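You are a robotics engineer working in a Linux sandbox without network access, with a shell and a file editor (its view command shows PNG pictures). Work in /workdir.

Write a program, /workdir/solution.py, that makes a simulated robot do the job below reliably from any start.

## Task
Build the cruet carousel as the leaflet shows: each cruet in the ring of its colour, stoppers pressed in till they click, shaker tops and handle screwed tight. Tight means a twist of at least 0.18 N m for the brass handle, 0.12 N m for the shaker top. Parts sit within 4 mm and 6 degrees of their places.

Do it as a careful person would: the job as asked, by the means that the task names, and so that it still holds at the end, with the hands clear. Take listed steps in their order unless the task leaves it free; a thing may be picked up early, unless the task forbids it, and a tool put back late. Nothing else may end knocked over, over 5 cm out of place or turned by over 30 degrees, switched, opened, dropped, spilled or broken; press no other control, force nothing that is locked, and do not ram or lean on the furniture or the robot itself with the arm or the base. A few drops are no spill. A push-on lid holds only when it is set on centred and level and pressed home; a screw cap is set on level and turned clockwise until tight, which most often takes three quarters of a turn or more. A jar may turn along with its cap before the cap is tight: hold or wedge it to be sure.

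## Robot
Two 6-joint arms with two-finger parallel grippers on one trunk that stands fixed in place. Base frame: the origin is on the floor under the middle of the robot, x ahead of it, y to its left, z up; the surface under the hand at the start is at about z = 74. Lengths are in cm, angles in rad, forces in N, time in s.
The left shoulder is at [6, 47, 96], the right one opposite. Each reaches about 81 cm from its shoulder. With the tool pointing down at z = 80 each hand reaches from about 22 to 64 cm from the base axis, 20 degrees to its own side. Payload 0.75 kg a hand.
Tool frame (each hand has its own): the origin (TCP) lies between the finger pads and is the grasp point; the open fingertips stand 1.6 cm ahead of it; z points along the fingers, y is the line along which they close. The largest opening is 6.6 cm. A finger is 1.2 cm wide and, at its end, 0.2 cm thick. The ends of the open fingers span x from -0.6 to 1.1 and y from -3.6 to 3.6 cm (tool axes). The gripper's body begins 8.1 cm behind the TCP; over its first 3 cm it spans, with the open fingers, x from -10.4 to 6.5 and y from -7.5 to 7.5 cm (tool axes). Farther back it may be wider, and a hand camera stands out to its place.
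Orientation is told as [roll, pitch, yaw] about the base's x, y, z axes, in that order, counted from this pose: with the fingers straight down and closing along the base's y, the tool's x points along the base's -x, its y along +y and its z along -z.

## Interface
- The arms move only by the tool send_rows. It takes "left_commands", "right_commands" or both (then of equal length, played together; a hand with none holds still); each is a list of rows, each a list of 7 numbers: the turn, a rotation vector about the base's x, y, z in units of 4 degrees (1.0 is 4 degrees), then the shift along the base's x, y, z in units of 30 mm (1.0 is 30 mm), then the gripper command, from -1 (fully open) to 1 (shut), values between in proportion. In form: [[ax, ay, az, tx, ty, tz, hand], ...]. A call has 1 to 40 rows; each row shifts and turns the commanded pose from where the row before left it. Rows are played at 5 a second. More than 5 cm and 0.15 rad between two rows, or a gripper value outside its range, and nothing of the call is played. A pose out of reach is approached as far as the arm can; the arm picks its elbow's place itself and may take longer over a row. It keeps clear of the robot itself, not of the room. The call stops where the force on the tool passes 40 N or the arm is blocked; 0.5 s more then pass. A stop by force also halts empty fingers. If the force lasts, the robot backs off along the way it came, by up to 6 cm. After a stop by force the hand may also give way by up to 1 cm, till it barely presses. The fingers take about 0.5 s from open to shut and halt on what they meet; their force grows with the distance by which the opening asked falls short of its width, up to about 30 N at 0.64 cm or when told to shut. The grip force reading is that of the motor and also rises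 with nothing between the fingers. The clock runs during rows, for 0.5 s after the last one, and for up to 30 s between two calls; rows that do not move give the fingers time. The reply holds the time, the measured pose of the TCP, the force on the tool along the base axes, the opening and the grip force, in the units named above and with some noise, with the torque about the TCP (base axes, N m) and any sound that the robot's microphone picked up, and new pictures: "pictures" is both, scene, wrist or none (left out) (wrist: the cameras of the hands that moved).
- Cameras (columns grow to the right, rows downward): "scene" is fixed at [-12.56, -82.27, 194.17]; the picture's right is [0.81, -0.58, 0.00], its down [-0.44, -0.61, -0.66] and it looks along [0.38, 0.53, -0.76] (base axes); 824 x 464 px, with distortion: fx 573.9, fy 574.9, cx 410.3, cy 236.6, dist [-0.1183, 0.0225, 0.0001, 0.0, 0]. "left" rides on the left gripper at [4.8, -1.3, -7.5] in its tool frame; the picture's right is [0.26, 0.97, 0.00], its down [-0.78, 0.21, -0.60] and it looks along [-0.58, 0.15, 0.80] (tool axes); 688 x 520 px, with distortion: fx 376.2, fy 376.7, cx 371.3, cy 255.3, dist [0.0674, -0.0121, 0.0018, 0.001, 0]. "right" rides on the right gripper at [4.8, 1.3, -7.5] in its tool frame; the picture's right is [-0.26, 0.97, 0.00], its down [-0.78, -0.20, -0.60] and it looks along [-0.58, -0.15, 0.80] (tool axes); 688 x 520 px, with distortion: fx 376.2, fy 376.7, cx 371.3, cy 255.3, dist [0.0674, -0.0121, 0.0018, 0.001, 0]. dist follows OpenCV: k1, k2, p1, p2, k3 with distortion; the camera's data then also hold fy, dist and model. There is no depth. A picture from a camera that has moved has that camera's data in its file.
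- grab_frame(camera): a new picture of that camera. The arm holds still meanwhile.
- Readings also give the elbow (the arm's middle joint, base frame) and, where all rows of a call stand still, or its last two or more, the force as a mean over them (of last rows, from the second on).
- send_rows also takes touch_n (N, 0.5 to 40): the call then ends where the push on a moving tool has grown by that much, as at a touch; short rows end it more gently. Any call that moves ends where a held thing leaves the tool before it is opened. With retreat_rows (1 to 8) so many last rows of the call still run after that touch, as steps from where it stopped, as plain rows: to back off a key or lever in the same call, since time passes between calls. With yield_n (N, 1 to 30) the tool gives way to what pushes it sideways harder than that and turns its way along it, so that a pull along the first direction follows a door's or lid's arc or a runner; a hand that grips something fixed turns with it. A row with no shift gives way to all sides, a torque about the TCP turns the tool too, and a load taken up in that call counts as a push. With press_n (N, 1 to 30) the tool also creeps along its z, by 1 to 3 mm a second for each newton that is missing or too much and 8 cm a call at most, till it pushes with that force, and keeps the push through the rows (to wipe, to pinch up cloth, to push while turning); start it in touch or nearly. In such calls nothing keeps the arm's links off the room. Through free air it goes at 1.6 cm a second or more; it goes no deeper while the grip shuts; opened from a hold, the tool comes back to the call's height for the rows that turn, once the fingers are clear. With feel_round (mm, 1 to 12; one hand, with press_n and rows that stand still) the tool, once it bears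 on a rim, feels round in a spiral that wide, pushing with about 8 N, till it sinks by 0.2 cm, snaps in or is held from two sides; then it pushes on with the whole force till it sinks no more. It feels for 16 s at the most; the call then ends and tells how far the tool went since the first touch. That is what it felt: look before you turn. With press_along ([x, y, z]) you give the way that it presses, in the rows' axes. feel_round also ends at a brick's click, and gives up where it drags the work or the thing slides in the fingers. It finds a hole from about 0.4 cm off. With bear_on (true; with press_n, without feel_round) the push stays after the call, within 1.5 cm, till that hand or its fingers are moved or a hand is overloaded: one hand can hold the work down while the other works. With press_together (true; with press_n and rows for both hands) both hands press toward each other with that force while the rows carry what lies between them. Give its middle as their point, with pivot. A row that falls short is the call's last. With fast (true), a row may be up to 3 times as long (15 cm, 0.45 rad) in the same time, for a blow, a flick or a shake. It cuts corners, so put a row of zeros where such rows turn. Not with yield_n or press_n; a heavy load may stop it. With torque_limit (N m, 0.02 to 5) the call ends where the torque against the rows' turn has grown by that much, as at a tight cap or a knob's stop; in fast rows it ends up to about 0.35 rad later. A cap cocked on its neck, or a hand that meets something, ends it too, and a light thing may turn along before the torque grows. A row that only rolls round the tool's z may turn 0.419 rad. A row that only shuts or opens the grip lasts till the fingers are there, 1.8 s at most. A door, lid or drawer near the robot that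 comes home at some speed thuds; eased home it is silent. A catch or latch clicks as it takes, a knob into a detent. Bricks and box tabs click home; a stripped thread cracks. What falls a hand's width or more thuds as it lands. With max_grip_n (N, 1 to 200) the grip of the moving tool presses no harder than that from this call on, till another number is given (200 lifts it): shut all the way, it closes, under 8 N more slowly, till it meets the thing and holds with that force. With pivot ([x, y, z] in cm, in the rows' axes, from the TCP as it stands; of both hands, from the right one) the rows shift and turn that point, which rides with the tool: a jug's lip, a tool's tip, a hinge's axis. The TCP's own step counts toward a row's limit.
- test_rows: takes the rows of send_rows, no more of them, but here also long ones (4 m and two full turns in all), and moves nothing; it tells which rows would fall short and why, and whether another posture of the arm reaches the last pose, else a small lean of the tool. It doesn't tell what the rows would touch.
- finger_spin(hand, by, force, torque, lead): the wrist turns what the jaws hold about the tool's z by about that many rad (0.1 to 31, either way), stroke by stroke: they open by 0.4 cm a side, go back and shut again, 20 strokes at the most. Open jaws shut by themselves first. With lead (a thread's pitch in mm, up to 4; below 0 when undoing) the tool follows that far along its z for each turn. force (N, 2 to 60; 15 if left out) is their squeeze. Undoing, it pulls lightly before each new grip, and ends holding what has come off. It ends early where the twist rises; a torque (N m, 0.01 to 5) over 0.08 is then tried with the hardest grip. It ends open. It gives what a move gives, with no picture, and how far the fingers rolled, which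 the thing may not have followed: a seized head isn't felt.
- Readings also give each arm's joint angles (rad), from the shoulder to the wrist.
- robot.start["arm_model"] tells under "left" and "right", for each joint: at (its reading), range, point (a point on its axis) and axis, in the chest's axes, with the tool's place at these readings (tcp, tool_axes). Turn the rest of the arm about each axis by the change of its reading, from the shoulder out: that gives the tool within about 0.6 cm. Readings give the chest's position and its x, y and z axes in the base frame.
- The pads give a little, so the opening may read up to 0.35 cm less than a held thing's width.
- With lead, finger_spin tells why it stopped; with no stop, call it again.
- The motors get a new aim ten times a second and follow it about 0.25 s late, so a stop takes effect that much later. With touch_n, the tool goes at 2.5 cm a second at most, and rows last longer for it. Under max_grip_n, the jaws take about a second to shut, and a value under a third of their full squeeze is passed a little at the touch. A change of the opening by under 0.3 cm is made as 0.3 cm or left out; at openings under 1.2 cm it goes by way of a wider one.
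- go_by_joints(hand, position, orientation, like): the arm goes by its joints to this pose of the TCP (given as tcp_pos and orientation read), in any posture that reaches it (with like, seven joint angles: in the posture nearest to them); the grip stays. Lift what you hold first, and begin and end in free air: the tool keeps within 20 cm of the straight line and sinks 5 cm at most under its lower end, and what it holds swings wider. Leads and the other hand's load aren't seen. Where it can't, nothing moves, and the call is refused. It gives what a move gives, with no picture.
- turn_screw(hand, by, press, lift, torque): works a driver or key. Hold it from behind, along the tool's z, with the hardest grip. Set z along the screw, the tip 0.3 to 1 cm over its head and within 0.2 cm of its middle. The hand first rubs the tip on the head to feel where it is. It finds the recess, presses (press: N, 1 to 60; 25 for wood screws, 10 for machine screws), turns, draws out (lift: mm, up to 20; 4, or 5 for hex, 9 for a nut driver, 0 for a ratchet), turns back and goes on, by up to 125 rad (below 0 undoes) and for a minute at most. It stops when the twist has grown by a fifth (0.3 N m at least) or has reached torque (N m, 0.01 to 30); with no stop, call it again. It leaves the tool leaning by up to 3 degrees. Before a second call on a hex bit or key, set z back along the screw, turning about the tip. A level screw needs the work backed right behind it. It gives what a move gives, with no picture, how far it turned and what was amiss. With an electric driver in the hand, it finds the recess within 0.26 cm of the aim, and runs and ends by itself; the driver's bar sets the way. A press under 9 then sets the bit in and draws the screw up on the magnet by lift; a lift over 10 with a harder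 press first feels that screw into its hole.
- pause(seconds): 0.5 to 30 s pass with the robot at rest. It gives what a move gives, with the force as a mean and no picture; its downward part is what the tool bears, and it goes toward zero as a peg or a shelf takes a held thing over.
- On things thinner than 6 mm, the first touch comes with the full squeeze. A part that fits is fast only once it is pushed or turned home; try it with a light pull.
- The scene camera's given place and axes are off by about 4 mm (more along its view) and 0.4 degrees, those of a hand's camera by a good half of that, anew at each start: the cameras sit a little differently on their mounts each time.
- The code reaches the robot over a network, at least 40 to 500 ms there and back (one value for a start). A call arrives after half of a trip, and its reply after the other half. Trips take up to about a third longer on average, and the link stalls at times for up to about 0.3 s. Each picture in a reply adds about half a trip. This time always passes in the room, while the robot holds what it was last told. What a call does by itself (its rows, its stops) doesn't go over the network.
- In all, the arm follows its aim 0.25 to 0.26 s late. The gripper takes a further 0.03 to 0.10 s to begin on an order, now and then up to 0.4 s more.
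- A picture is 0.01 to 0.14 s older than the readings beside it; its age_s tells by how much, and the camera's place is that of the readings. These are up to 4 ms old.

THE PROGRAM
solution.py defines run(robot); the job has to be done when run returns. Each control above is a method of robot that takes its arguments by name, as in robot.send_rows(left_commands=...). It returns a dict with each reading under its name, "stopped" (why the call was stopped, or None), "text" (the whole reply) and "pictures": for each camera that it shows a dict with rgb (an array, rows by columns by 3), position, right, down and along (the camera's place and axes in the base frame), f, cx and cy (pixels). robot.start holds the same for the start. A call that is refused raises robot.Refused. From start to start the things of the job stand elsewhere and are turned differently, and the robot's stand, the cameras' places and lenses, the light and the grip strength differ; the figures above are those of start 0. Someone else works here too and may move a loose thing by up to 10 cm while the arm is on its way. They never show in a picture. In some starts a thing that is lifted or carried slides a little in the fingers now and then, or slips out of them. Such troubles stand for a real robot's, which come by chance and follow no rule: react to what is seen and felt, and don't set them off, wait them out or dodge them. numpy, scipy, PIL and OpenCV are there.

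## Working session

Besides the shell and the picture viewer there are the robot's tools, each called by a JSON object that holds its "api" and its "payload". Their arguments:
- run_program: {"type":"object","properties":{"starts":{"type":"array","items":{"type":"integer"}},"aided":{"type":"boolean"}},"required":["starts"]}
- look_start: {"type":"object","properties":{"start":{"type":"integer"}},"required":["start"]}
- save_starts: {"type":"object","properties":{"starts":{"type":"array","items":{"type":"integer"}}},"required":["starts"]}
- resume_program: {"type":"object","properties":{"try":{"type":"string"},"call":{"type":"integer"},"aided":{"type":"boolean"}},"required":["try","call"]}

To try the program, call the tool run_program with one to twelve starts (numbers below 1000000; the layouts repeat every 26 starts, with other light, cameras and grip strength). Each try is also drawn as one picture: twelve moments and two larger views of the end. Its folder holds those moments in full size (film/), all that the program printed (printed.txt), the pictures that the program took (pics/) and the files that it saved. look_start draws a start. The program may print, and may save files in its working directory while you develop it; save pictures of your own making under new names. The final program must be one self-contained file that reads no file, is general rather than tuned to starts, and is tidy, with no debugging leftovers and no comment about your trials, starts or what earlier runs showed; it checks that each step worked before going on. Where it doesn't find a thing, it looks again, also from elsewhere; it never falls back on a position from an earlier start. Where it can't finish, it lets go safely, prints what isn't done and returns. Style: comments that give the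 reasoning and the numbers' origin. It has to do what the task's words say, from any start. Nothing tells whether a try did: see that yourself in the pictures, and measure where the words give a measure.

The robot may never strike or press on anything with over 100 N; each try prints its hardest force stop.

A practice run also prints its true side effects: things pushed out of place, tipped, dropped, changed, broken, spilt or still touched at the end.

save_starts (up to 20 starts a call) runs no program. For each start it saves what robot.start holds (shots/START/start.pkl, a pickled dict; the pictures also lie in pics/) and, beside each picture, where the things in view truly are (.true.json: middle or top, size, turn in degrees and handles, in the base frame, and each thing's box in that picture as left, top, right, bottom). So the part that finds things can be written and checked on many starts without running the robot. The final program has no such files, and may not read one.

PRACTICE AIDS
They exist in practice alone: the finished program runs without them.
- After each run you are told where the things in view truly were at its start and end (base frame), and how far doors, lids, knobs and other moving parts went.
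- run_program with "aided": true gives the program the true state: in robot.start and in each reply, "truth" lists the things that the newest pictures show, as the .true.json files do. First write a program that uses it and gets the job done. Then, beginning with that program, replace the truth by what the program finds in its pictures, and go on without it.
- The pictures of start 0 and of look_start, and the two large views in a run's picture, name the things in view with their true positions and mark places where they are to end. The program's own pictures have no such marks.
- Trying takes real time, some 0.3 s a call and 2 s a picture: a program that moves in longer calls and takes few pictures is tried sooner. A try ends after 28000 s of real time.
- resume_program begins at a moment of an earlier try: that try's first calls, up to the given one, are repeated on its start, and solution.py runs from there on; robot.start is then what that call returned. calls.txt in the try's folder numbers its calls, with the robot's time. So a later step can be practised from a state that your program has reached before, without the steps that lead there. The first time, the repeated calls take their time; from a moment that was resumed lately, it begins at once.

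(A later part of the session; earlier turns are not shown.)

```bash
cd /workdir && cat src/h_plan.py src/i_work.py; cat dev/ex6.py dev/tools.py
```

```text
# Per kind: the width gripped, the lowest height on the part that a fingertip may come to, and the
# height at which it is best gripped (cm above its underside).
GRIPS = {
    "foot": (1.2, 2.0, 3.4),
    "cage": (2.8, 1.15, 1.5),
    "ball": (2.0, 0.7, 1.0),
    "platter": (3.38, 1.3, 2.4),
    "collar": (2.8, 0.13, 0.5),
    "handle": (2.5, 4.2, 5.25),
    "pepper": (4.0, 2.0, 3.3),
    "salt": (4.0, 2.0, 3.3),
    "chilli": (4.0, 2.2, 3.5),
    "vinegar": (4.0, 2.4, 3.7),
    "soy": (4.0, 2.4, 3.7),
    "lid": (1.38, 1.45, 2.05),
    "stopper": (2.2, 1.1, 1.7),
    "top": (3.32, 0.2, 0.85),
}


def grip_pose(kind, lean):
    """The tool's pose in a part's own axes when it holds the part with this lean."""
    _, lowest, best = GRIPS[kind]
    corner = 0.6 * abs(math.sin(lean))  # a leaning fingertip dips by half its width
    depth = float(np.clip((best - lowest - corner) / math.cos(lean), 0.2, TIP_Z))
    R = attitude(0.0, lean)
    return Pose(UP * (lowest + corner + depth * math.cos(lean)) - R @ [PAD_X, 0.0, TIP_Z - depth], R)


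def side_grip(kind, lean):
    """Like grip_pose, for a part that lies: the fingertips keep 2 mm off the ground, now and once it stands."""
    width, _, best = GRIPS[kind]
    sine, cosine = abs(math.sin(lean)), math.cos(lean)
    depth = min(TIP_Z, (width / 2 - 0.2 - 0.6 * cosine) / sine, (best - 0.35 - 0.6 * sine) / max(cosine, 0.01))
    R = attitude(0.0, lean)
    return Pose(UP * (best - 0.15) - R @ [PAD_X, 0.0, TIP_Z - max(depth, 0.2)], R)


def gap(points, posts, above=1.0):
    """The least distance from points to posts (x, y, radius, top); height over a post counts above times."""
    low, high = points.min(axis=0), points.max(axis=0)
    grown = posts[:, 2:3] + 3.0
    posts = posts[((posts[:, :2] > low[:2] - grown) & (posts[:, :2] < high[:2] + grown)).all(axis=1)
                  & (posts[:, 3] > low[2] - 3.0)]
    if not len(posts):
        return 3.0
    points = points[points[:, 2] < posts[:, 3].max() + 3.0]
    beside = np.hypot(points[:, :1] - posts[:, 0], points[:, 1:2] - posts[:, 1]) - posts[:, 2]
    over = (points[:, 2:] - posts[:, 3]) * above
    return min(3.0, float(np.where((beside > 0) & (over > 0), np.hypot(beside, over), np.maximum(beside, over)).min()))


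def hand_gap(pose, opening, posts, own=None):
    """How clear the hand is of the posts; of those of the part it grips, only its body has to be.

    Fingertips may come close above a surface: heights are well known, and a touch there does no harm.
    """
    body = gap(pose.apply(BODY_POINTS), posts if own is None else np.r_[posts, own])
    return min(gap(pose.apply(finger_points(opening)), posts, above=6.0), body - 0.4)


def upright_frames(point, count=24):
    """A part's possible axes when it stands at point: it is round, so they differ only in yaw."""
    return [Pose(point, turn(UP * 2 * math.pi * k / count)) for k in range(count)]


def lying_frames(point, axis):
    """Those of a part that lies along axis: the fingers have to close level, which leaves two."""
    across = unit(np.cross(UP, axis))
    return [Pose(point, np.c_[np.cross(y, axis), y, axis]) for y in (across, -across)]


def frames_of(thing):
    return upright_frames(thing.pose.p) if thing.upright() else lying_frames(thing.pose.p, thing.pose.R[:, 2])


def best_stance(arm, frames, grip, opening, posts, own, rise):
    """Among a part's frames the one in which the hand is best off: (merit, frame).

    The hand has to reach it, also rise higher up, and to keep clear on the way down.
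    """
    best = (-math.inf, None)
    for frame in frames:
        pose = frame @ grip
        left = min(arm.reach_left(pose), arm.reach_left(pose.shifted(UP * rise)))
        q = arm.joints_for(pose) if left > 0 else None
        if q is None:
            continue
        # Best are postures near the plain one, which leave the wrist room to turn either way.
        merit = 0.04 * min(left, 6.0) - 0.07 * abs(q[5]) - 0.1 * abs(q[3]) - max(0.0, 0.45 - q[4])
        if merit + 1.0 > best[0]:
            clear = min(hand_gap(pose.shifted(UP * up), opening, posts, own) for up in (0.0, 2.5))
            merit += min(clear, 0.5) + 0.5 * min(clear, 1.0) + 4.0 * min(clear - 0.25, 0.0)
            best = max(best, (merit, frame), key=lambda b: b[0])
    return best


class Plan:
    """How a part is to be moved: the arm, the grip, and the part's frames where it is taken and put."""

    def __init__(self, merit=-math.inf, arm=None, grip=None, take=None, put=None):
        self.merit, self.arm, self.grip, self.take, self.put = merit, arm, grip, take, put

    def sound(self):
        """Whether it is in reach and touches nothing; best_stance gives about 1 for an easy stance."""
        return self.merit > -0.6


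def open_for(kind):
    """The opening on the way down to a part: 8 mm to spare on each side."""
    return min(GRIPS[kind][0] + 1.6, FULL_OPENING)


RELEASE = 1.0  # the fingers open by this much to let go


class Bench:
    """What stands where, and the hands' ways between it."""

    def __init__(self, link):
        self.link = link
        self.arms = self.left, self.right = Arm(link, "left"), Arm(link, "right")
        self.things, self.trays, self.strip = [], [], None
        # As posts: the table, and the plate that the arms stand on, which ends at x = 20 with its top at 83.3.
        self.fixtures = np.array([[45.0, 0.0, 200.0, TABLE], [20.6 - 1000.0, 0.0, 1000.0, 83.5]])
        self.observer = None

    def other(self, arm):
        return self.left if arm is self.right else self.right

    def add_fixtures(self, points, radius, top):
        self.fixtures = np.r_[self.fixtures, np.c_[points[:, :2], np.full(len(points), radius), np.zeros(len(points)) + top]]

    def posts(self, *left_out):
        held = [arm.held for arm in self.arms]
        return np.concatenate([self.fixtures] + [t.posts() for t in self.things if t not in (*held, *left_out)])

    def clearance(self, arm, pose, posts):
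        """How far the hand, with what it holds, is from the posts."""
        points = [BODY_POINTS, finger_points(arm.opening if arm.held else FULL_OPENING * (1 - arm.grip) / 2)]
        if arm.held:
            points.append(arm.hold.apply(arm.held.skin()))
        return gap(pose.apply(np.concatenate(points)), posts)

    def clear_above(self, arm, pose, room=1.2):
        """The lowest pose straight above this one that leaves the hand that much room."""
        posts = self.posts()
        for rise in np.arange(0.0, 25.0, 0.5):
            if self.clearance(arm, pose.shifted(UP * rise), posts) >= room:
                break
        return pose.shifted(UP * rise)

    def rise(self, arm):
        """Lifts the hand straight up till it is clear of everything."""
        arm.move(arm.within_reach(self.clear_above(arm, arm.pose())), pace=1.2)

    def route(self, arm, goal):
        """Poses on the way to goal: straight up, and over at the lowest height that is clear."""
        ends, posts = (arm.pose(), goal), self.posts()
        for rise in np.arange(0.0, 30.0, 1.5):
            level = min(end.p[2] for end in ends) + rise
            tops = [arm.within_reach(end.shifted(UP * (level - end.p[2]))) if level > end.p[2] else end for end in ends]
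            first = arm.joints() if tops[0] is ends[0] else arm.joints_for(tops[0])
            last = arm.joints_for(tops[1])
            if first is None or last is None:
                continue
            poses = [arm.chain.true_pose(q) for q in arm.way(first, last, 2.0)]
            # The arm strays by up to a centimetre on a long way, less so near its ends.
            if all(self.clearance(arm, pose, posts) > min(2.0, 0.9 + 0.3 * min(np.linalg.norm(pose.p - end.p) for end in ends))
                   for pose in poses):
                return [top for top, end in zip(tops, ends) if top is not end]
        raise Trouble("no clear way for the %s hand" % arm.side)

    def travel(self, arm, goal):
        arm.move(*self.route(arm, goal), goal)

    def park(self, arm):
        """Takes a hand back to its own side, out of the other's way and high above the tray."""
        rest = Pose([33.0, 40.0 * arm.sign, 97.0], attitude(0.0))
        if self.observer is arm:
            self.observer = None
        if np.linalg.norm(arm.pose().p - rest.p) > 3.0:
            self.travel(arm, rest)

    def make_way(self, arm, point):
        """Parks the other hand unless it is well to its own side of a point that this one is going to."""
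        other = self.other(arm)
        if (other.pose().p[1] - point[1]) * other.sign < 24.0:
            self.park(other)

    def watch(self, worker, point, poses):
        """Sets the other hand's camera to see a point from another side, while the worker is in these poses.

        One camera alone tells a distance along its view only by size.
        """
        arm, posts = self.other(worker), self.posts()
        hand = cKDTree(np.concatenate([pose.apply(np.r_[BODY_POINTS, finger_points(5.0)]) for pose in poses]))
        ring = np.array([point + heading(a) for a in np.arange(12) * math.pi / 6])
        tool, best = poses[0], (-math.inf, None)
        arm.ask_opening(FULL_OPENING)
        for distance, lean, swing in itertools.product((27.0, 33.0), (0.55, 0.3), (0.0, 0.35, -0.35, 0.7, -0.7)):
            pose = arm.facing(point, distance, arm.bearing(point) + swing, lean)
            if arm.reach_left(pose) < 1.0 or arm.joints_for(pose) is None or self.clearance(arm, pose, posts) < 2.5:
                continue
            eye = pose.apply(arm.eye)
            hidden = [thing.blocks(ring, eye) for thing in self.things if thing is not worker.held and 2.5 < thing.away(point) < 20]
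            hidden += [hull_blocks(planes, tool.local(ring), tool.local(eye), 0.1) for planes in hand_hulls(3.0)]
            apart = hand.query(pose.apply(np.r_[BODY_POINTS, finger_points(FULL_OPENING)]))[0].min()
            angle = np.linalg.norm(np.cross(unit(eye - point), unit(tool.apply(worker.eye) - point)))
            merit = (0.5 * angle - np.any(hidden, axis=0).mean() - 0.03 * distance - 0.15 * abs(swing) + min(0.0, apart - 5.0)
                     - 0.01 * np.linalg.norm(pose.p - arm.pose().p))
            best = max(best, (merit, pose), key=lambda b: b[0])
        if best[0] < -3.0:
            return self.park(arm)
        if np.linalg.norm(best[1].p - arm.pose().p) > 1.5:
            if (worker.pose().p[1] - best[1].p[1]) * worker.sign < 21.0:
                self.park(worker)
            self.travel(arm, best[1])
        self.observer = arm

    def views(self, arm):
        """New pictures of this hand's camera and, if it is watching, the other's."""
        views = [arm.look()]
        if self.observer is self.other(arm):
            views.append(self.observer.look())
            views[1].other_hands.append((views[0].tool, hand_hulls(arm.opening)))
        if arm.held:
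            arm.held.pose = views[0].tool @ arm.hold
        return views

    def view_of(self, point, distance, swing=0.0):
        """A picture of a place from the nearer hand, as steeply from above as it reaches; [] if none does."""
        for arm in sorted(self.arms, key=lambda a: a.distance(point)):
            arm.ask_opening(FULL_OPENING)
            for lean in (-0.25, 0.0, 0.2, 0.4, 0.6, 0.8):
                pose = self.clear_above(arm, arm.facing(point, distance, arm.bearing(point) + swing, lean), 2.5)
                if arm.reach_left(pose) > 1.0 and arm.joints_for(pose) is not None:
                    self.make_way(arm, pose.p)
                    self.observer = None
                    self.travel(arm, pose)
                    return [arm.look()]
        return []

    def plan(self, thing, frames, rise, hosts=()):
        """The best way to take a part and to put it into one of these frames, coming down by rise."""
        best, kind = Plan(), thing.kind
        around, own, beside = self.posts(thing), thing.posts(), self.posts(thing, *hosts)
        if thing.upright():
            grips = [(grip_pose(kind, lean), lean) for lean in (0.0, 0.15, 0.3, 0.45, 0.6, 0.75)]
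        else:  # the quarter turn is best shared between taking and putting
            grips = [(side_grip(kind, sign * lean), abs(lean - 0.8)) for lean in (0.8, 0.95, 0.65, 1.3, 1.57) for sign in (1, -1)]
        for (grip, cost), arm in itertools.product(grips, self.arms):
            if best.merit > 2.4 - cost:  # more than any stances can give
                continue
            merit, take = best_stance(arm, frames_of(thing), grip, open_for(kind), around, own, 3.0)
            if merit + 1.25 - cost > best.merit and take:
                more, put = best_stance(arm, frames, grip, GRIPS[kind][0] + RELEASE, beside, None, rise)
                # Either stance touching something spoils the plan.
                merit = merit + more - cost + 3.0 * (min(merit, 0.0) + min(more, 0.0))
                if merit > best.merit:
                    best = Plan(merit, arm, grip, take, put)
        return best
SURVEY = [(40, 46, 30, 0.0, -0.1), (57, 47, 31, 0.4, 0.15), (53, 33, 31, 0.9, 0.35), (37, 24, 28, 0.5, -0.2),
          (63, 27, 33, -0.2, 0.25), (36, 36, 28, -0.6, -0.25), (46, 28, 29, -1.0, 0.0), (52, 18, 31, -1.5, 0.35),
          (64, 6, 42, -0.5, 0.6), (49, 4, 31, -0.8, 0.25), (36, 6, 31, -1.1, 0.1), (58, 14, 36, 0.0, 0.4)]
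def run(robot):
    link=Link(robot); A={h:Arm(link,h) for h in('left','right')}
    for k in range(len(SURVEY)):
        rows={}
        for h,s in(('left',1),('right',-1)):
            x,y,d,yaw,lean=SURVEY[k if s>0 else -1-k]
            a=A[h]; g=a.facing(np.array([x,s*y,TABLE]),d,s*yaw,lean)
            rows[a]=a.rows_for(a.path_through([g],4.5))
        st=link.send(rows)
        if st or 'reach' in link.reply['text']: print(link.reply['text'])
        for h in A: keep(A[h].look(),'s',h)
    dump(); print('t',link.reply['t'])
    # approach test
    rng=np.random.default_rng(1); A['left'].move(Pose([25,35,100],attitude(0))); a=A['right']; out=[]
    for k in range(4):
        T=np.array([rng.uniform(32,50),rng.uniform(-45,-5),90]); g=Pose(T,attitude(a.bearing(T)+rng.uniform(-.7,.7),rng.choice([0,.35])))
        if a.joints_for(g) is None: continue
        es=[]
        for i in range(4):
            e=a.approach(g); es.append(np.r_[10*e[:3],np.degrees(e[3:])]); out.append((k,i,np.degrees(a.joints_for(g)-a.joints()),es[-1]))
        g2=g.shifted(-UP*1.5); a.move(g2,pace=.5); e=a.pose().twist_to(g2); out.append((k,4,np.degrees(a.joints_for(g2)-a.joints()),np.r_[10*e[:3],np.degrees(e[3:])]))
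    pickle.dump(out,open('out.pkl','wb'))
import sys,pickle,time; sys.path.insert(0,'/workdir/dev')
from lib import *
from mont import mont
np.set_printoptions(precision=2,suppress=True,linewidth=200)
def rd_pose(r,h): return Pose(r[h+'_tcp_pos'],Rotation.from_euler('xyz',r[h+'_orientation']).as_matrix()@TOOL_DOWN)
def start_of(s): return pickle.load(open(f'/workdir/shots/{s}/start.pkl','rb'))
def old_views(run,chains,tags=None):
    V=[]
    for tag,r in pickle.load(open(f'/workdir/runs/{run}/log.pkl','rb')):
        if tags and tag not in tags: continue
        for h,p in r['pictures'].items():
            v=View(p,chains[h],np.array(r[h+'_joint angles'])[Chain.JOINTS],rd_pose(r,h),r[h+'_grip_width']); v.h=h; v.tag=tag; v.truth=r.get('truth'); V.append(v)
    return V
def bright(rgb,g=0.7): return np.ascontiguousarray((255*(rgb[:,:,::-1]/255.)**g).astype(np.uint8))
def kept_views(run,s,chains=None):
    st=start_of(s); C=chains or {h:Chain(st,h) for h in('left','right')}; V=[]
    for d in pickle.load(open(f'/workdir/runs/{run}/views.pkl','rb')):
        if chains is None: C[d['side']].errors=np.r_[d['errors'],np.zeros(5)][:17]
        R=d['read'][1]
        pic=dict(rgb=d['rgb'],position=d['read'][0],right=R[:,0],down=R[:,1],along=R[:,2],f=d['focal'][0],fy=d['focal'][1],cx=d['centre'][0],cy=d['centre'][1],dist=d['dist'])
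        v=View(pic,C[d['side']],d['q'],Pose(*d['tool']),d['opening']); v.h=d['side']; v.tag=d['tag']; V.append(v)
    return C,V
def upright(im): return np.ascontiguousarray(im[::-1,::-1])
import json,glob,os
NAMES={'carousel foot':'foot','ball cage':'cage','steel ball':'ball','bamboo platter':'platter','brass collar':'collar','soy bottle':'soy','vinegar bottle':'vinegar','chilli pot':'chilli','chilli pot lid':'lid','salt shaker':'salt','pepper shaker':'pepper','brass handle':'handle'}
def truth_of(s):
    T={}
    for f in glob.glob(f'/workdir/shots/{s%26}/pics/*.true.json'):
        for t in json.load(open(f))['things']: T.setdefault(NAMES.get(t['name'],t['name']),set()).add(tuple(t['centre'][:2]))
    return T
def survey(s,run='009'):
    C,V=kept_views(f'{run}_start{s}',s); f=f'/workdir/runs/{run}_start{s}/tracks.pkl'
    for c in C.values(): c.errors[:]=0
    for v in V: v.update()
    if not os.path.exists(f): pickle.dump(feature_tracks(V),open(f,'wb'))
    tr=pickle.load(open(f,'rb')); sh=calibrate(V,list(C.values()),tr)
    return C,V,tr,sh
SS=[0,1,3,4,9,10,18,19,20,24]
def stage3(s,run='009'):
    st=start_of(s%26); C={h:Chain(st,h) for h in('left','right')}
    E,KK=pickle.load(open(f'/workdir/runs/{run}_start{s}/stage3.pkl','rb'))
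    for h in C: C[h].errors,C[h].white=E[h]
    return C,kept_views(f'{run}_start{s}',s%26,C)[1],[Thing(k,Pose(p,R)) for k,p,R in KK]
def overlay(v,things,g=.7):
    im=bright(v.rgb,g)
    for t in things:
        for q in v.project(t.outline(v,things,4.)[0]): cv2.circle(im,(int(round(q[0])),int(round(q[1]))),0,(255,0,255),-1)
    return upright(im)
def mosaic(V,low,high,z,cell=.1):
    ch=Chart(V,low,high,cell); tot=np.zeros((len(ch.xs),len(ch.ys),3),np.float32); cnt=np.zeros(tot.shape[:2],np.float32); cov=cnt.copy()
    for v in V:
        d=ch.from_above(v,z)
        if d:
            p,c,w=d; P=ch.points(z)[p]; r=v.pose.p-P; cov[p]+=w; w=w*(r[...,2]/np.linalg.norm(r,axis=-1))**30
            tot[p]+=c/v.chain.white*220*w[...,None]; cnt[p]+=w
    im=np.clip(tot/np.maximum(cnt,1e-20)[...,None],0,255).astype(np.uint8)
    return upright(bright(im,.8)),cov[::-1,::-1]
def zoom(v,c,half,out=300,things=(),g=.7):
    uv=v.project(np.array(c)[None])[0]; s=half*v.focal[0]/v.pose.local(c)[2]
    k=out/(2*s); M=np.array([[-k,0,out/2+k*uv[0]],[0,-k,out/2+k*uv[1]]])
    im=cv2.warpAffine(bright(v.rgb,g),M,(out,out),flags=cv2.INTER_CUBIC)
    for t in things:
        for q in v.project(t.outline(v,things,3.0)[0])@M[:,:2].T+M[:,2]: cv2.circle(im,(int(round(q[0])),int(round(q[1]))),1,(255,0,255),-1)
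    return im
```

```bash
cd /workdir && cat dev/exlib.py dev/ex8.py dev/ex13.py dev/ex14.py dev/ex16.py dev/ex17.py; cat dev/t30.py dev/t31.py dev/t32.py
```

```text
def cached(link,s):
    B=Bench(link)
    E,K=pickle.load(open(f'/workdir/dev/cache{s}.pkl','rb'))
    for a in(B.left,B.right): a.chain.errors,a.chain.white=E[a.side]
    B.things={n:Thing(k,Pose(p,R)) for n,k,p,R in K}
    return B
_look=Arm.look
def look(self):
    v=_look(self); keep(v,TAG[0],self.side); return v
TAG=['']; Arm.look=look
_fit=fit; FITS=[]; LOG=[]
def fit(loose,views,others=(),*a,**k):
    r=_fit(loose,views,others,*a,**k); FITS.append((len(VIEWS),len(views),[(t.kind,t.pose.p,t.pose.R,t in r) for t in dict.fromkeys([*r,*others])])); return r
def sh(r): return ' '.join('%s %.2f'%(t.kind,x) for t,x in r.items())
_call=Link.call
def call(self,name,**k):
    r=_call(self,name,**k); LOG.append((name,k,{a:b for a,b in r.items() if a!='pictures'})); return r
Link.call=call
def dump(): pickle.dump(LOG,open('log.pkl','wb')); pickle.dump(VIEWS,open('views.pkl','wb')); pickle.dump(FITS,open('fits.pkl','wb'))
def mm(e): return np.r_[10*e[:3],np.degrees(e[3:])].round(1)
def plan(B,arm,t,seat,rise,leans=(0,.15,.3,.45,.6),skip=()):
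    w=GRIPS[t.kind][0]; best=(-1e9,)
    for lean in leans:
        g=grip_pose(t.kind,lean)
        m1,f1=best_stance(arm,upright_frames(t.pose.p,arm.bearing(t.pose.p)),g,min(w+1.6,6.6),B.posts(t),t.posts(),3)
        m2,f2=best_stance(arm,upright_frames(seat,arm.bearing(seat)),g,w+.8,B.posts(t,*skip),None,rise)
        if f1 and f2 and m1+m2-lean>best[0]: best=(m1+m2-lean,lean,f1,f2,m1,m2)
    print('plan',t.kind,'lean',best[1],'merits %.2f %.2f'%best[4:]); return best[1:4]
def pick(B,arm,t,lean,frame,force=200,lift=True,loose=None):
    w=GRIPS[t.kind][0]; g=grip_pose(t.kind,lean); arm.grip=1-2*min(w+1.6,6.6)/6.6
    hover=B.clear_above(arm,frame@g); B.travel(arm,hover)
    p0=t.pose.p; r=B.look(arm,loose or [([t],(.5,.5,0,0,0,.05))])
    goal=Pose(t.pose.p,frame.R)@g; hover=goal.shifted(UP*(hover.p[2]-goal.p[2]))
    e=arm.approach(hover); arm.move(goal.shifted(UP*.3),pace=1.5); e2=arm.pose().twist_to(goal); arm.move(goal,pace=.3); e3=arm.pose().twist_to(goal)
    arm.set_opening(0,max_grip_n=force)
    print('pick',t.kind,'moved',10*(t.pose.p-p0),'%.2f'%r[t],'appr',mm(e)[:3],'desc',mm(e2)[:3],'fin',mm(e3)[:3],'w',arm.opening)
    arm.held=t; arm.hold=arm.pose().inverse()@t.pose
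    if lift:
        arm.move(B.clear_above(arm,arm.pose()),pace=1.5); h0=arm.hold
        r=B.look(arm,[([t],(.2,.2,.2,.05,.05,.03))]); print('  held',sh(r),mm(h0.twist_to(arm.hold)),'w',arm.opening)
def tool_for(arm,seat,R):
    axis=R@arm.hold.R[:,2]; v=np.cross(axis,UP); R=turn(unit(v)*math.atan2(np.linalg.norm(v),axis[2]))@R
    return Pose(seat-R@arm.hold.p,R)
def held_pose(arm): return arm.pose()@arm.hold
def miss(arm,seat): h=held_pose(arm); return np.r_[10*(h.p-seat),np.degrees(h.R[:2,2])].round(1)
def align(B,arm,loose,seat,R,entry,tol=.08,look=True):
    t=arm.held
    if look:
        goal=tool_for(arm,seat()+UP*(entry+1.),R); arm.approach(goal,via=B.route(arm,goal.shifted(UP*1.5))); s0=seat(); h0=arm.hold
        r=B.look(arm,[([t],(.1,.1,.1,.03,.03,.03))]+loose)
        print('  look',sh(r),'target',10*(seat()-s0),'hold',mm(h0.twist_to(arm.hold)),'miss',miss(arm,seat()))
    for k in range(5):
        arm.approach(tool_for(arm,seat()+UP*(entry+.35),R)); m=miss(arm,seat()); print('  appr',m,end='')
        if np.hypot(*m[:2])<tol*10: break
        arm.strain=(1-1/(k+2))*(arm.aim-arm.joints())
    print()
def dip(arm,seat,z):
    arm.push(arm.pose().shifted(UP*(seat[2]+z-held_pose(arm).p[2])),pace=.3); print('  dip',z,miss(arm,seat),'F',arm.reading('wrist_force'),extra(arm))
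def lower(arm,seat,R,z,pace=.6,**o):
    arm.push(tool_for(arm,seat+UP*z,R),pace=pace,**o); print('  lower',z,miss(arm,seat),'F',arm.reading('wrist_force'),arm.reading('ft_torque'),extra(arm))
def extra(arm):
    r=arm.link.reply; return [l for l in r['text'].split('\n') if not l.startswith(('left_','right_','chest','t:')) and 'joints allow' not in l] or ''
def let_go(B,arm,spread=(.3,.3,.2,.03,.03,.05)):
    t=arm.held; t.pose=held_pose(arm); arm.set_opening(arm.opening+1.0); x=extra(arm); arm.held=None
    arm.move(B.clear_above(arm,arm.pose()),pace=1.5); r=B.look(arm,[([t],spread)]); print('  left',t.kind,t.pose.p,np.degrees(t.pose.R[:2,2]),sh(r),x,'t %.0f'%arm.link.reply['t'])
BENCH=[]
def save_state(B):
    pickle.dump(dict(things=[(n,t.kind,t.pose.p,t.pose.R) for n,t in B.things.items()],arms={a.side:(a.chain.errors,a.chain.white,a.slack+a.strain,a.grip,[n for n,t in B.things.items() if t is a.held],a.hold and (a.hold.p,a.hold.R)) for a in(B.left,B.right)},start={k:v for k,v in START.items() if k!='pictures'}),open('state.pkl','wb'))
START={}
def resumed(robot,run):
    S=pickle.load(open(f'/workdir/runs/{run}/state.pkl','rb')); START.update(S['start'])
    link=Link(robot); link.reply={**S['start'],**link.reply}; B=Bench(link)
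    B.things={n:Thing(k,Pose(p,R)) for n,k,p,R in S['things']}
    for a in(B.left,B.right):
        a.chain.errors,a.chain.white,a.slack,a.grip,h,hold=S['arms'][a.side]
        if h: a.held=B.things[h[0]]; a.hold=Pose(*hold)
    BENCH.append(B); return B
def run(robot):
    try: go(robot)
    finally:
        dump()
        if BENCH: save_state(BENCH[0])
def park(B,arm):
    s=1 if arm is B.left else -1; B.travel(arm,Pose([30,s*38,97],attitude(0)))
    if B.observer is arm: B.observer=None
X_,Y_=np.eye(3)[:2]
def views_of(B,arm):
    views=[arm.look()]
    if B.observer is B.other(arm):
        views.append(B.observer.look()); views[1].other_hands.append((views[0].tool,finger_hulls(arm.opening)+[b.planes for b in BODY]))
    return views
def look2(B,arm,group,host):
    vs=views_of(B,arm); T=B.things.values(); t=arm.held; h0=arm.hold; p0=host.pose.p
    if t: t.pose=vs[0].tool@arm.hold
    scan(group,np.outer(np.arange(-.3,.3,.008),[0,0,0,0,0,1]),vs,T); fit([(group,(.1,.1,.05,.01,.01,.02))],vs,T,(4,3),vs[0])
    scan([host],shift_grid(X_,Y_,.35,.07),vs,T)
    if t: scan([t],shift_grid(vs[0].tool.R[:,0],vs[0].tool.R[:,2],.4,.07),vs,T)
    r=fit([([host],(.1,.1,.05,.01,.01,0))]+([([t],(.1,.1,.1,.03,.03,0))] if t else []),vs,T,(4,3,2,2),vs[0])
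    if t: arm.hold=vs[0].tool.inverse()@t.pose
    print('  look',sh(r),'target',10*(host.pose.p-p0),'hold',mm(h0.twist_to(arm.hold)) if t else '')
STIFF=np.array([43,265,227,10.4,37,10.4])
def bear(arm,goal,force):
    q=arm.joints_for(goal); lead=arm.chain.jacobian(q)[:3].T@(-UP*force/100)/STIFF
    a=arm.joints()+arm.strain
    st=arm.link.send({arm:arm.rows_for([a+(q+lead-a)*s for s in(.33,.67,1)])+[row(np.zeros(6),arm.grip)]*2})
    if not st: arm.strain=arm.aim-arm.joints()
    J=arm.chain.jacobian(arm.joints()); F=np.array(arm.reading('wrist_force'))
    return np.degrees(arm.strain),J[:3].T@F/100+J[3:].T@np.array(arm.reading('ft_torque'))
def relax(a):
    q=a.joints(); tw=a.chain.frames(q+a.slack+a.strain)[0].twist_to(a.chain.frames(q)[0]); a.slack,a.strain=np.zeros(6),np.zeros(6)
    a.link.send({a:[row(tw/2,a.grip)]*2})
def go(robot):
    B=resumed(robot,'010_start1'); T=B.things; L,R=B.left,B.right; foot=T['foot']; cage=T['cage']
    B.fixtures=np.r_[B.fixtures,[[27.1,y,1.6,75.05] for y in np.arange(14,39,1.)]]
    park(B,R)
    for k in range(6):
        TAG[0]=f'ball{k}'; t=T[f'ball{k}']; seat=lambda: cage.pose.apply(cage.pieces[k+1][1])
        lean,f1,f2=plan(B,L,t,seat()+UP*.6,3); pick(B,L,t,lean,f1,20); Rr=(f2@grip_pose('ball',lean)).R
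        align(B,L,cage,(.2,.2,0,0,0,.05),seat,Rr,2.5,.6,looks=1)
        let_go(B,L,(.2,.2,.4,0,0,0)); print('  vs seat',10*(t.pose.p-seat())); t.pose=Pose(seat())
    TAG[0]='platter'; t=T['platter']; seat=lambda: foot.pose.p+UP*3.55
    B.watch(R,foot.pose.p+UP*6); B.observer=None
    lean,f1,f2=plan(B,L,t,seat(),8,skip=(foot,)); pick(B,L,t,lean,f1); B.observer=R; Rr=(f2@grip_pose('platter',lean)).R
    align(B,L,foot,(.3,.3,0,0,0,0),seat,Rr,7.2,5.8)
    for z in(4,2.5,.5,-.2): lower(L,seat(),Rr,z)
    let_go(B,L)
    TAG[0]='collar'; t=T['collar']; seat=lambda: foot.pose.p+UP*6.88; B.observer=None
    lean,f1,f2=plan(B,L,t,seat(),4,skip=(foot,)); pick(B,L,t,lean,f1); B.observer=R; Rr=(f2@grip_pose('collar',lean)).R
    align(B,L,foot,(.1,.1,0,0,0,0),seat,Rr,3.8,2.45)
    for z in(1.5,.5,-.2): lower(L,seat(),Rr,z)
    let_go(B,L)
    TAG[0]='handle'; t=T['handle']; seat=lambda: foot.pose.p+UP*7.68; B.observer=None
    lean,f1,f2=plan(B,L,t,seat(),3,skip=(foot,)); pick(B,L,t,lean,f1); B.observer=R; Rr=(f2@grip_pose('handle',lean)).R
    align(B,L,foot,(.1,.1,0,0,0,0),seat,Rr,3.0,1.65)
    for z in(1.0,.5,0,-.4): lower(L,seat(),Rr,z)
    print(B.look(L,{t:(.1,.1,.3,.03,.03,0)}),miss(L,seat()))
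def go(robot):
    B=resumed(robot,'017_start1'); T=B.things; L,R=B.left,B.right; foot=T['foot']; pl=T['platter']; link=B.link
    stack=[T[n] for n in('platter','foot','collar','handle')]
    link.send({R:[row(np.r_[0,0,0,0,0,.37],R.grip)]*8}); R.move(B.clear_above(R,R.pose())); B.observer=L; TAG[0]='rings'
    v=[R.look(),L.look()]; print(sh(fit([(stack,(.1,.1,0,0,0,.1))],v,T.values())))
    cols=[pl.colour(v,T.values(),k+1) for k in range(5)]; print(cols); k0=int(np.argmin(np.sum(cols,axis=1)))
    for i,n in sorted(enumerate(('soy','vinegar','chilli','salt','pepper')),key=lambda x:'pcsv'.find(x[1][0])):
        TAG[0]=n; t=T[n]; seat=lambda: pl.pose.apply(pl.pieces[(k0+i)%5+1][1]+UP*1.03); B.observer=None
        lean,f1,f2=plan(B,R,t,seat(),3); pick(B,R,t,lean,f1); B.observer=L; Rr=(f2@grip_pose(n,lean)).R
        align(B,R,[(stack,(.1,.1,0,0,0,.1))],seat,Rr,.77,tol=.16)
        lower(R,seat(),Rr,-.25); let_go(B,R,(.15,.15,.1,.02,.02,0)); print('  vs seat',10*(t.pose.p-seat())); stack.append(t)
    for n,host,z,entry in(('lid','chilli',4.12,.68),('stopper0','soy',6.72,.9)):
        TAG[0]=n; t=T[n]; h=T[host]; seat=lambda: h.pose.apply(UP*z); B.observer=None
        lean,f1,f2=plan(B,R,t,seat(),3,skip=(h,)); pick(B,R,t,lean,f1); B.observer=L; Rr=(f2@grip_pose(t.kind,lean)).R
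        align(B,R,[(stack,(.1,.1,0,0,0,.1)),([h],(.06,.06,0,0,0,0))],seat,Rr,entry,tol=.1)
        for zz in(entry-.5,-.2): lower(R,seat(),Rr,zz)
        print(sh(B.look(R,[([t],(.1,.1,.2,.03,.03,0)),([h],(.1,.1,0,.02,.02,0))])),miss(R,seat()))
        if n=='lid': let_go(B,R); stack.append(t)
def go(robot):
    link=Link(robot); s=1 if np.allclose(robot.start["right_tcp_pos"],START1,atol=.1) else 24; print(s)
    B=cached(link,s); a=B.right; f=B.things['foot'].pose.p
    a.grip=1.; g=Pose(f+6.8*heading(a.bearing(f)+math.pi)+UP*(1.55+1.6),attitude(a.bearing(f),0)); print(a.reach_left(g))
    a.approach(g.shifted(UP*.5),via=[g.shifted(UP*14)]); a.move(g.shifted(-UP*.8),pace=.3); q=a.joints(); c=np.zeros(6); out=[]
    J=a.chain.jacobian(q); rng=np.random.default_rng(0)
    base=np.linalg.solve(J,np.r_[-.5*heading(a.bearing(f))-UP,0,0,0])
    seq=[base*k for k in(0,.3,.6,.9,1.2,.9,.6,.9)]+[base*.9+np.radians(np.eye(6)[j]*m*k) for j,m in enumerate((.5,.6,.9,1.5,1.2,1.5)) for k in(1,.5,0,-.5,-1,0)]
    for d in seq:
        link.send({a:[row(J@(d-c),1)]+[row(np.zeros(6),1)]*3}); c=d
        out.append((d,a.joints()-q,a.chain.jacobian(a.joints()),a.reading('wrist_force'),a.reading('ft_torque'),link.reply.get('right_mean force')))
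    pickle.dump(out,open('out.pkl','wb')); print(link.reply['text'])
    a.move(g.shifted(UP*3))
START1=pickle.load(open('/workdir/shots/1/start.pkl','rb'))['right_tcp_pos']
def tr(B):
    B.observer.look(); d={}
    for t in B.link.reply['truth']['things'] if isinstance(B.link.reply['truth'],dict) else B.link.reply['truth']:
        if t['name'] in('pepper shaker','shaker top','bamboo platter') and t['centre'][2]>77: d[t['name'][:6]]=([round(x,2) for x in t['centre']],[v for k,v in t.items() if 'turn' in k or 'yaw' in k])
    return d
def go(robot):
    B=resumed(robot,'021_start1'); T=B.things; L,R=B.left,B.right; link=B.link; B.observer=L; TAG[0]='screw'
    h=T['pepper']; seat=lambda: h.pose.apply(UP*4.66); Rr=R.pose().R
    relax(R); print(R.reading('wrist_force'),np.degrees(R.joints()),tr(B))
    def roll(a,n,**o):
        q0=R.joints()[5]; link.send({R:[row(np.r_[0,0,0,0,0,a/n],R.grip)]*n+[row(np.zeros(6),R.grip)]*2},**o); return np.degrees(R.joints()[5]-q0)
    for k in range(3):
        R.set_opening(4.3); roll(2.4 if k else 1.2,7); R.set_opening(0,max_grip_n=200)
        for i in range(4):
            d=roll(-.6,3); print('%.0f'%d,'z %.1f'%miss(R,seat())[2],R.reading('ft_torque')[2],R.reading('wrist_force')[2],R.opening,tr(B),[x for x in extra(R) if 'heard' in x])
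def tr(B):
    B.observer.look(); d={}
    for t in B.link.reply['truth']['things'] if isinstance(B.link.reply['truth'],dict) else B.link.reply['truth']:
        if t['name'] in('pepper shaker','shaker top','bamboo platter') and t['centre'][2]>77: d[t['name'][:1]]=[v for k,v in t.items() if 'turn' in k or 'yaw' in k][0],t['centre'][2]
    return d
def stroke(a,start,c,angles,force):
    path=[]
    for x in angles:
        R=turn(UP*x); q=a.joints_for(Pose(c-R@c,R)@start); path.append(q+a.chain.jacobian(q)[:3].T@(-UP*force/100)/STIFF)
    if not a.link.send({a:a.rows_for(path)+[row(np.zeros(6),a.grip)]*2}): a.strain=a.aim-a.joints()
def go(robot):
    B=resumed(robot,'021_start1'); T=B.things; L,R=B.left,B.right; link=B.link; B.observer=L; TAG[0]='screw'
    h=T['pepper']; seat=lambda: h.pose.apply(UP*4.66); Rr=R.pose().R
    relax(R); print(tr(B)); R.set_opening(4.3); c=held_pose(R).p
    P=Pose([c[0],c[1],h.pose.p[2]+5.17+.25+1.6],attitude(R.bearing(c)))
    for f in(6,11,11,16,16,21):
        stroke(R,P,c,[1.4],0); R.set_opening(0,max_grip_n=200); S=R.pose(); S=Pose([c[0],c[1],S.p[2]],P.R)
        bear(R,Pose(S.p,turn(UP*1.4)@P.R),f)
        for i in range(4):
            S.p[2]=R.pose().p[2]
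            stroke(R,S,c,np.linspace(1.4-.7*i,.7-.7*i,6)[1:],f); print(f,'%.1f'%(10*(R.pose().p[2]-P.p[2])),R.reading('ft_torque')[2],R.reading('wrist_force')[2],tr(B),[x for x in extra(R) if 'heard' in x] or '')
        relax(R); R.set_opening(4.3)
from tools import *
seen={}
for s in range(26):
    for f in glob.glob(f'/workdir/shots/{s}/pics/*.true.json'):
        for t in json.load(open(f))['things']:
            if t['name'] not in NAMES: seen.setdefault(t['name'],[]).append((s,t['centre'],t.get('size'),[v for k,v in t.items() if 'turn' in k or 'yaw' in k]))
for k,v in seen.items(): print(k,len(v),v[:4])
ims=[]
for s in(3,19):
    C,V,K=stage3(s); ims.append(mosaic(V,(18,-62),(80,56),75.1,.08)[0])
cv2.imwrite('../v/a.png',np.vstack(ims))
from tools import *
for s in(3,19,0):
    C,V,K=stage3(s); ch=Chart(V,(15,-66),(84,64),.15); P=ch.points(0)
    for sg in(1,-1):
        t0=time.time(); sc,p=find_plate(ch,(16.7,15.4),1.5,75.1,sg*(P[...,1]-K[0].pose.p[1])>15); print(s,'%.2f'%sc,p.pose.p,np.degrees(turn_of(p.pose.R))[2],'%.1f s'%(time.time()-t0))
        c2=Chart(V,p.pose.p[:2]-20,p.pose.p[:2]+20,.06); out=[]
        for z in(74.6,74.9,75.2,75.5,75.8):
            F=c2.field(z).astype(np.float32)[0]; row=[]
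            for ax in(0,1):
                Q=np.zeros((81,2,100,3)); Q[...,ax]=(np.arange(-20,61)[:,None]*.04+ (14.8 if ax==0 else 13.5))[:,:,None]*np.array([1,-1])[:,None]; Q[...,1-ax]=np.linspace(-13,13,100)
                W=p.pose.apply(Q); I=np.clip(((W[...,:2]-[c2.xs[0],c2.ys[0]])/.06).round().astype(int),0,len(c2.xs)-2); pr=F[I[...,0],I[...,1]].mean(axis=2)*(1-2*ax)
                row.append([(round(np.arange(-20,61)[pr[:,k].argmax()]*.04+(14.8 if ax==0 else 13.5),2),round(float(pr[:,k].max()),2)) for k in(0,1)])
            print('   ',z,str(row).replace('np.float64',''))
        if sg>0:
            for z in(74.9,75.1):
              for hf in((1.6,13.4),(1.6,13.6),(1.7,13.5)):
                sc,q=find_plate(c2 if 0 else Chart(V,p.pose.p[:2]-20,p.pose.p[:2]+20,.1),hf,0,z,True); print('  strip',z,hf,'%.2f'%sc,p.pose.local(q.pose.p)[:2],end='')
              print()
from tools import *
for k in KINDS: print(k,[(round(r.p[2],2),round(math.degrees(r.tilt()))) for r in rests(k)],end='; ')
print()
for s in map(int,sys.argv[1:]):
    C,V,K=stage3(s); K=K[:3]; t0=time.time(); ch=Chart(V,(15,-66),(84,64),.2); P=ch.points(0)
    trays=[find_plate(ch,(16.7,15.5),1.5,75.2,sg*(P[...,1]-K[0].pose.p[1])>15)[1] for sg in(1,-1)]
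    c=np.array([t.pose.p[:2] for t in trays]); ch=Chart(V,c.min(axis=0)-23,c.max(axis=0)+21); P=ch.points(0); out=np.min([t.outside(P) for t in trays],axis=0)
    def free(r,base):
        f=(out<-r) if base==TRAY else (out>r-.5)
        for o in K: f=f&(np.hypot(*(P[...,:2]-o.middle()[:2]).transpose(2,0,1))>o.radius+r-.6)
        return f
    print(s,'%.1f s'%(time.time()-t0))
    for k,n in(('chilli',1),('salt',2),('soy',2),('handle',1),('lid',1),('top',2),('collar',1),('stopper',2),('ball',6)):
        L=[]; t0=time.time()
        for rest in rests(k) if k=='stopper' else rests(k)[:1]:
          for base in(TRAY,TABLE):
            for t in candidates(ch,k,rest.shifted(UP*base),free(KINDS[k][0][0].radius,base),n+3):
                sh=fit([([t],(.2,.2,0,0,0,.2))],V,K,(4,2,2))[t]; L.append((sh,t))
        L.sort(key=lambda x:-x[0]); 
        if k in('stopper','ball','handle'): print('  ',k,'%.1f s'%(time.time()-t0),' | '.join('%.2f %s%s'%(sh,'' if t.upright() else 'L%d %s'%(math.degrees(t.pose.tilt()),t.middle()[:2].round(1)),t.colour(V,K)) for sh,t in L[:n+2]))
        K+=[t for sh,t in L[:n] if sh>.38]
```

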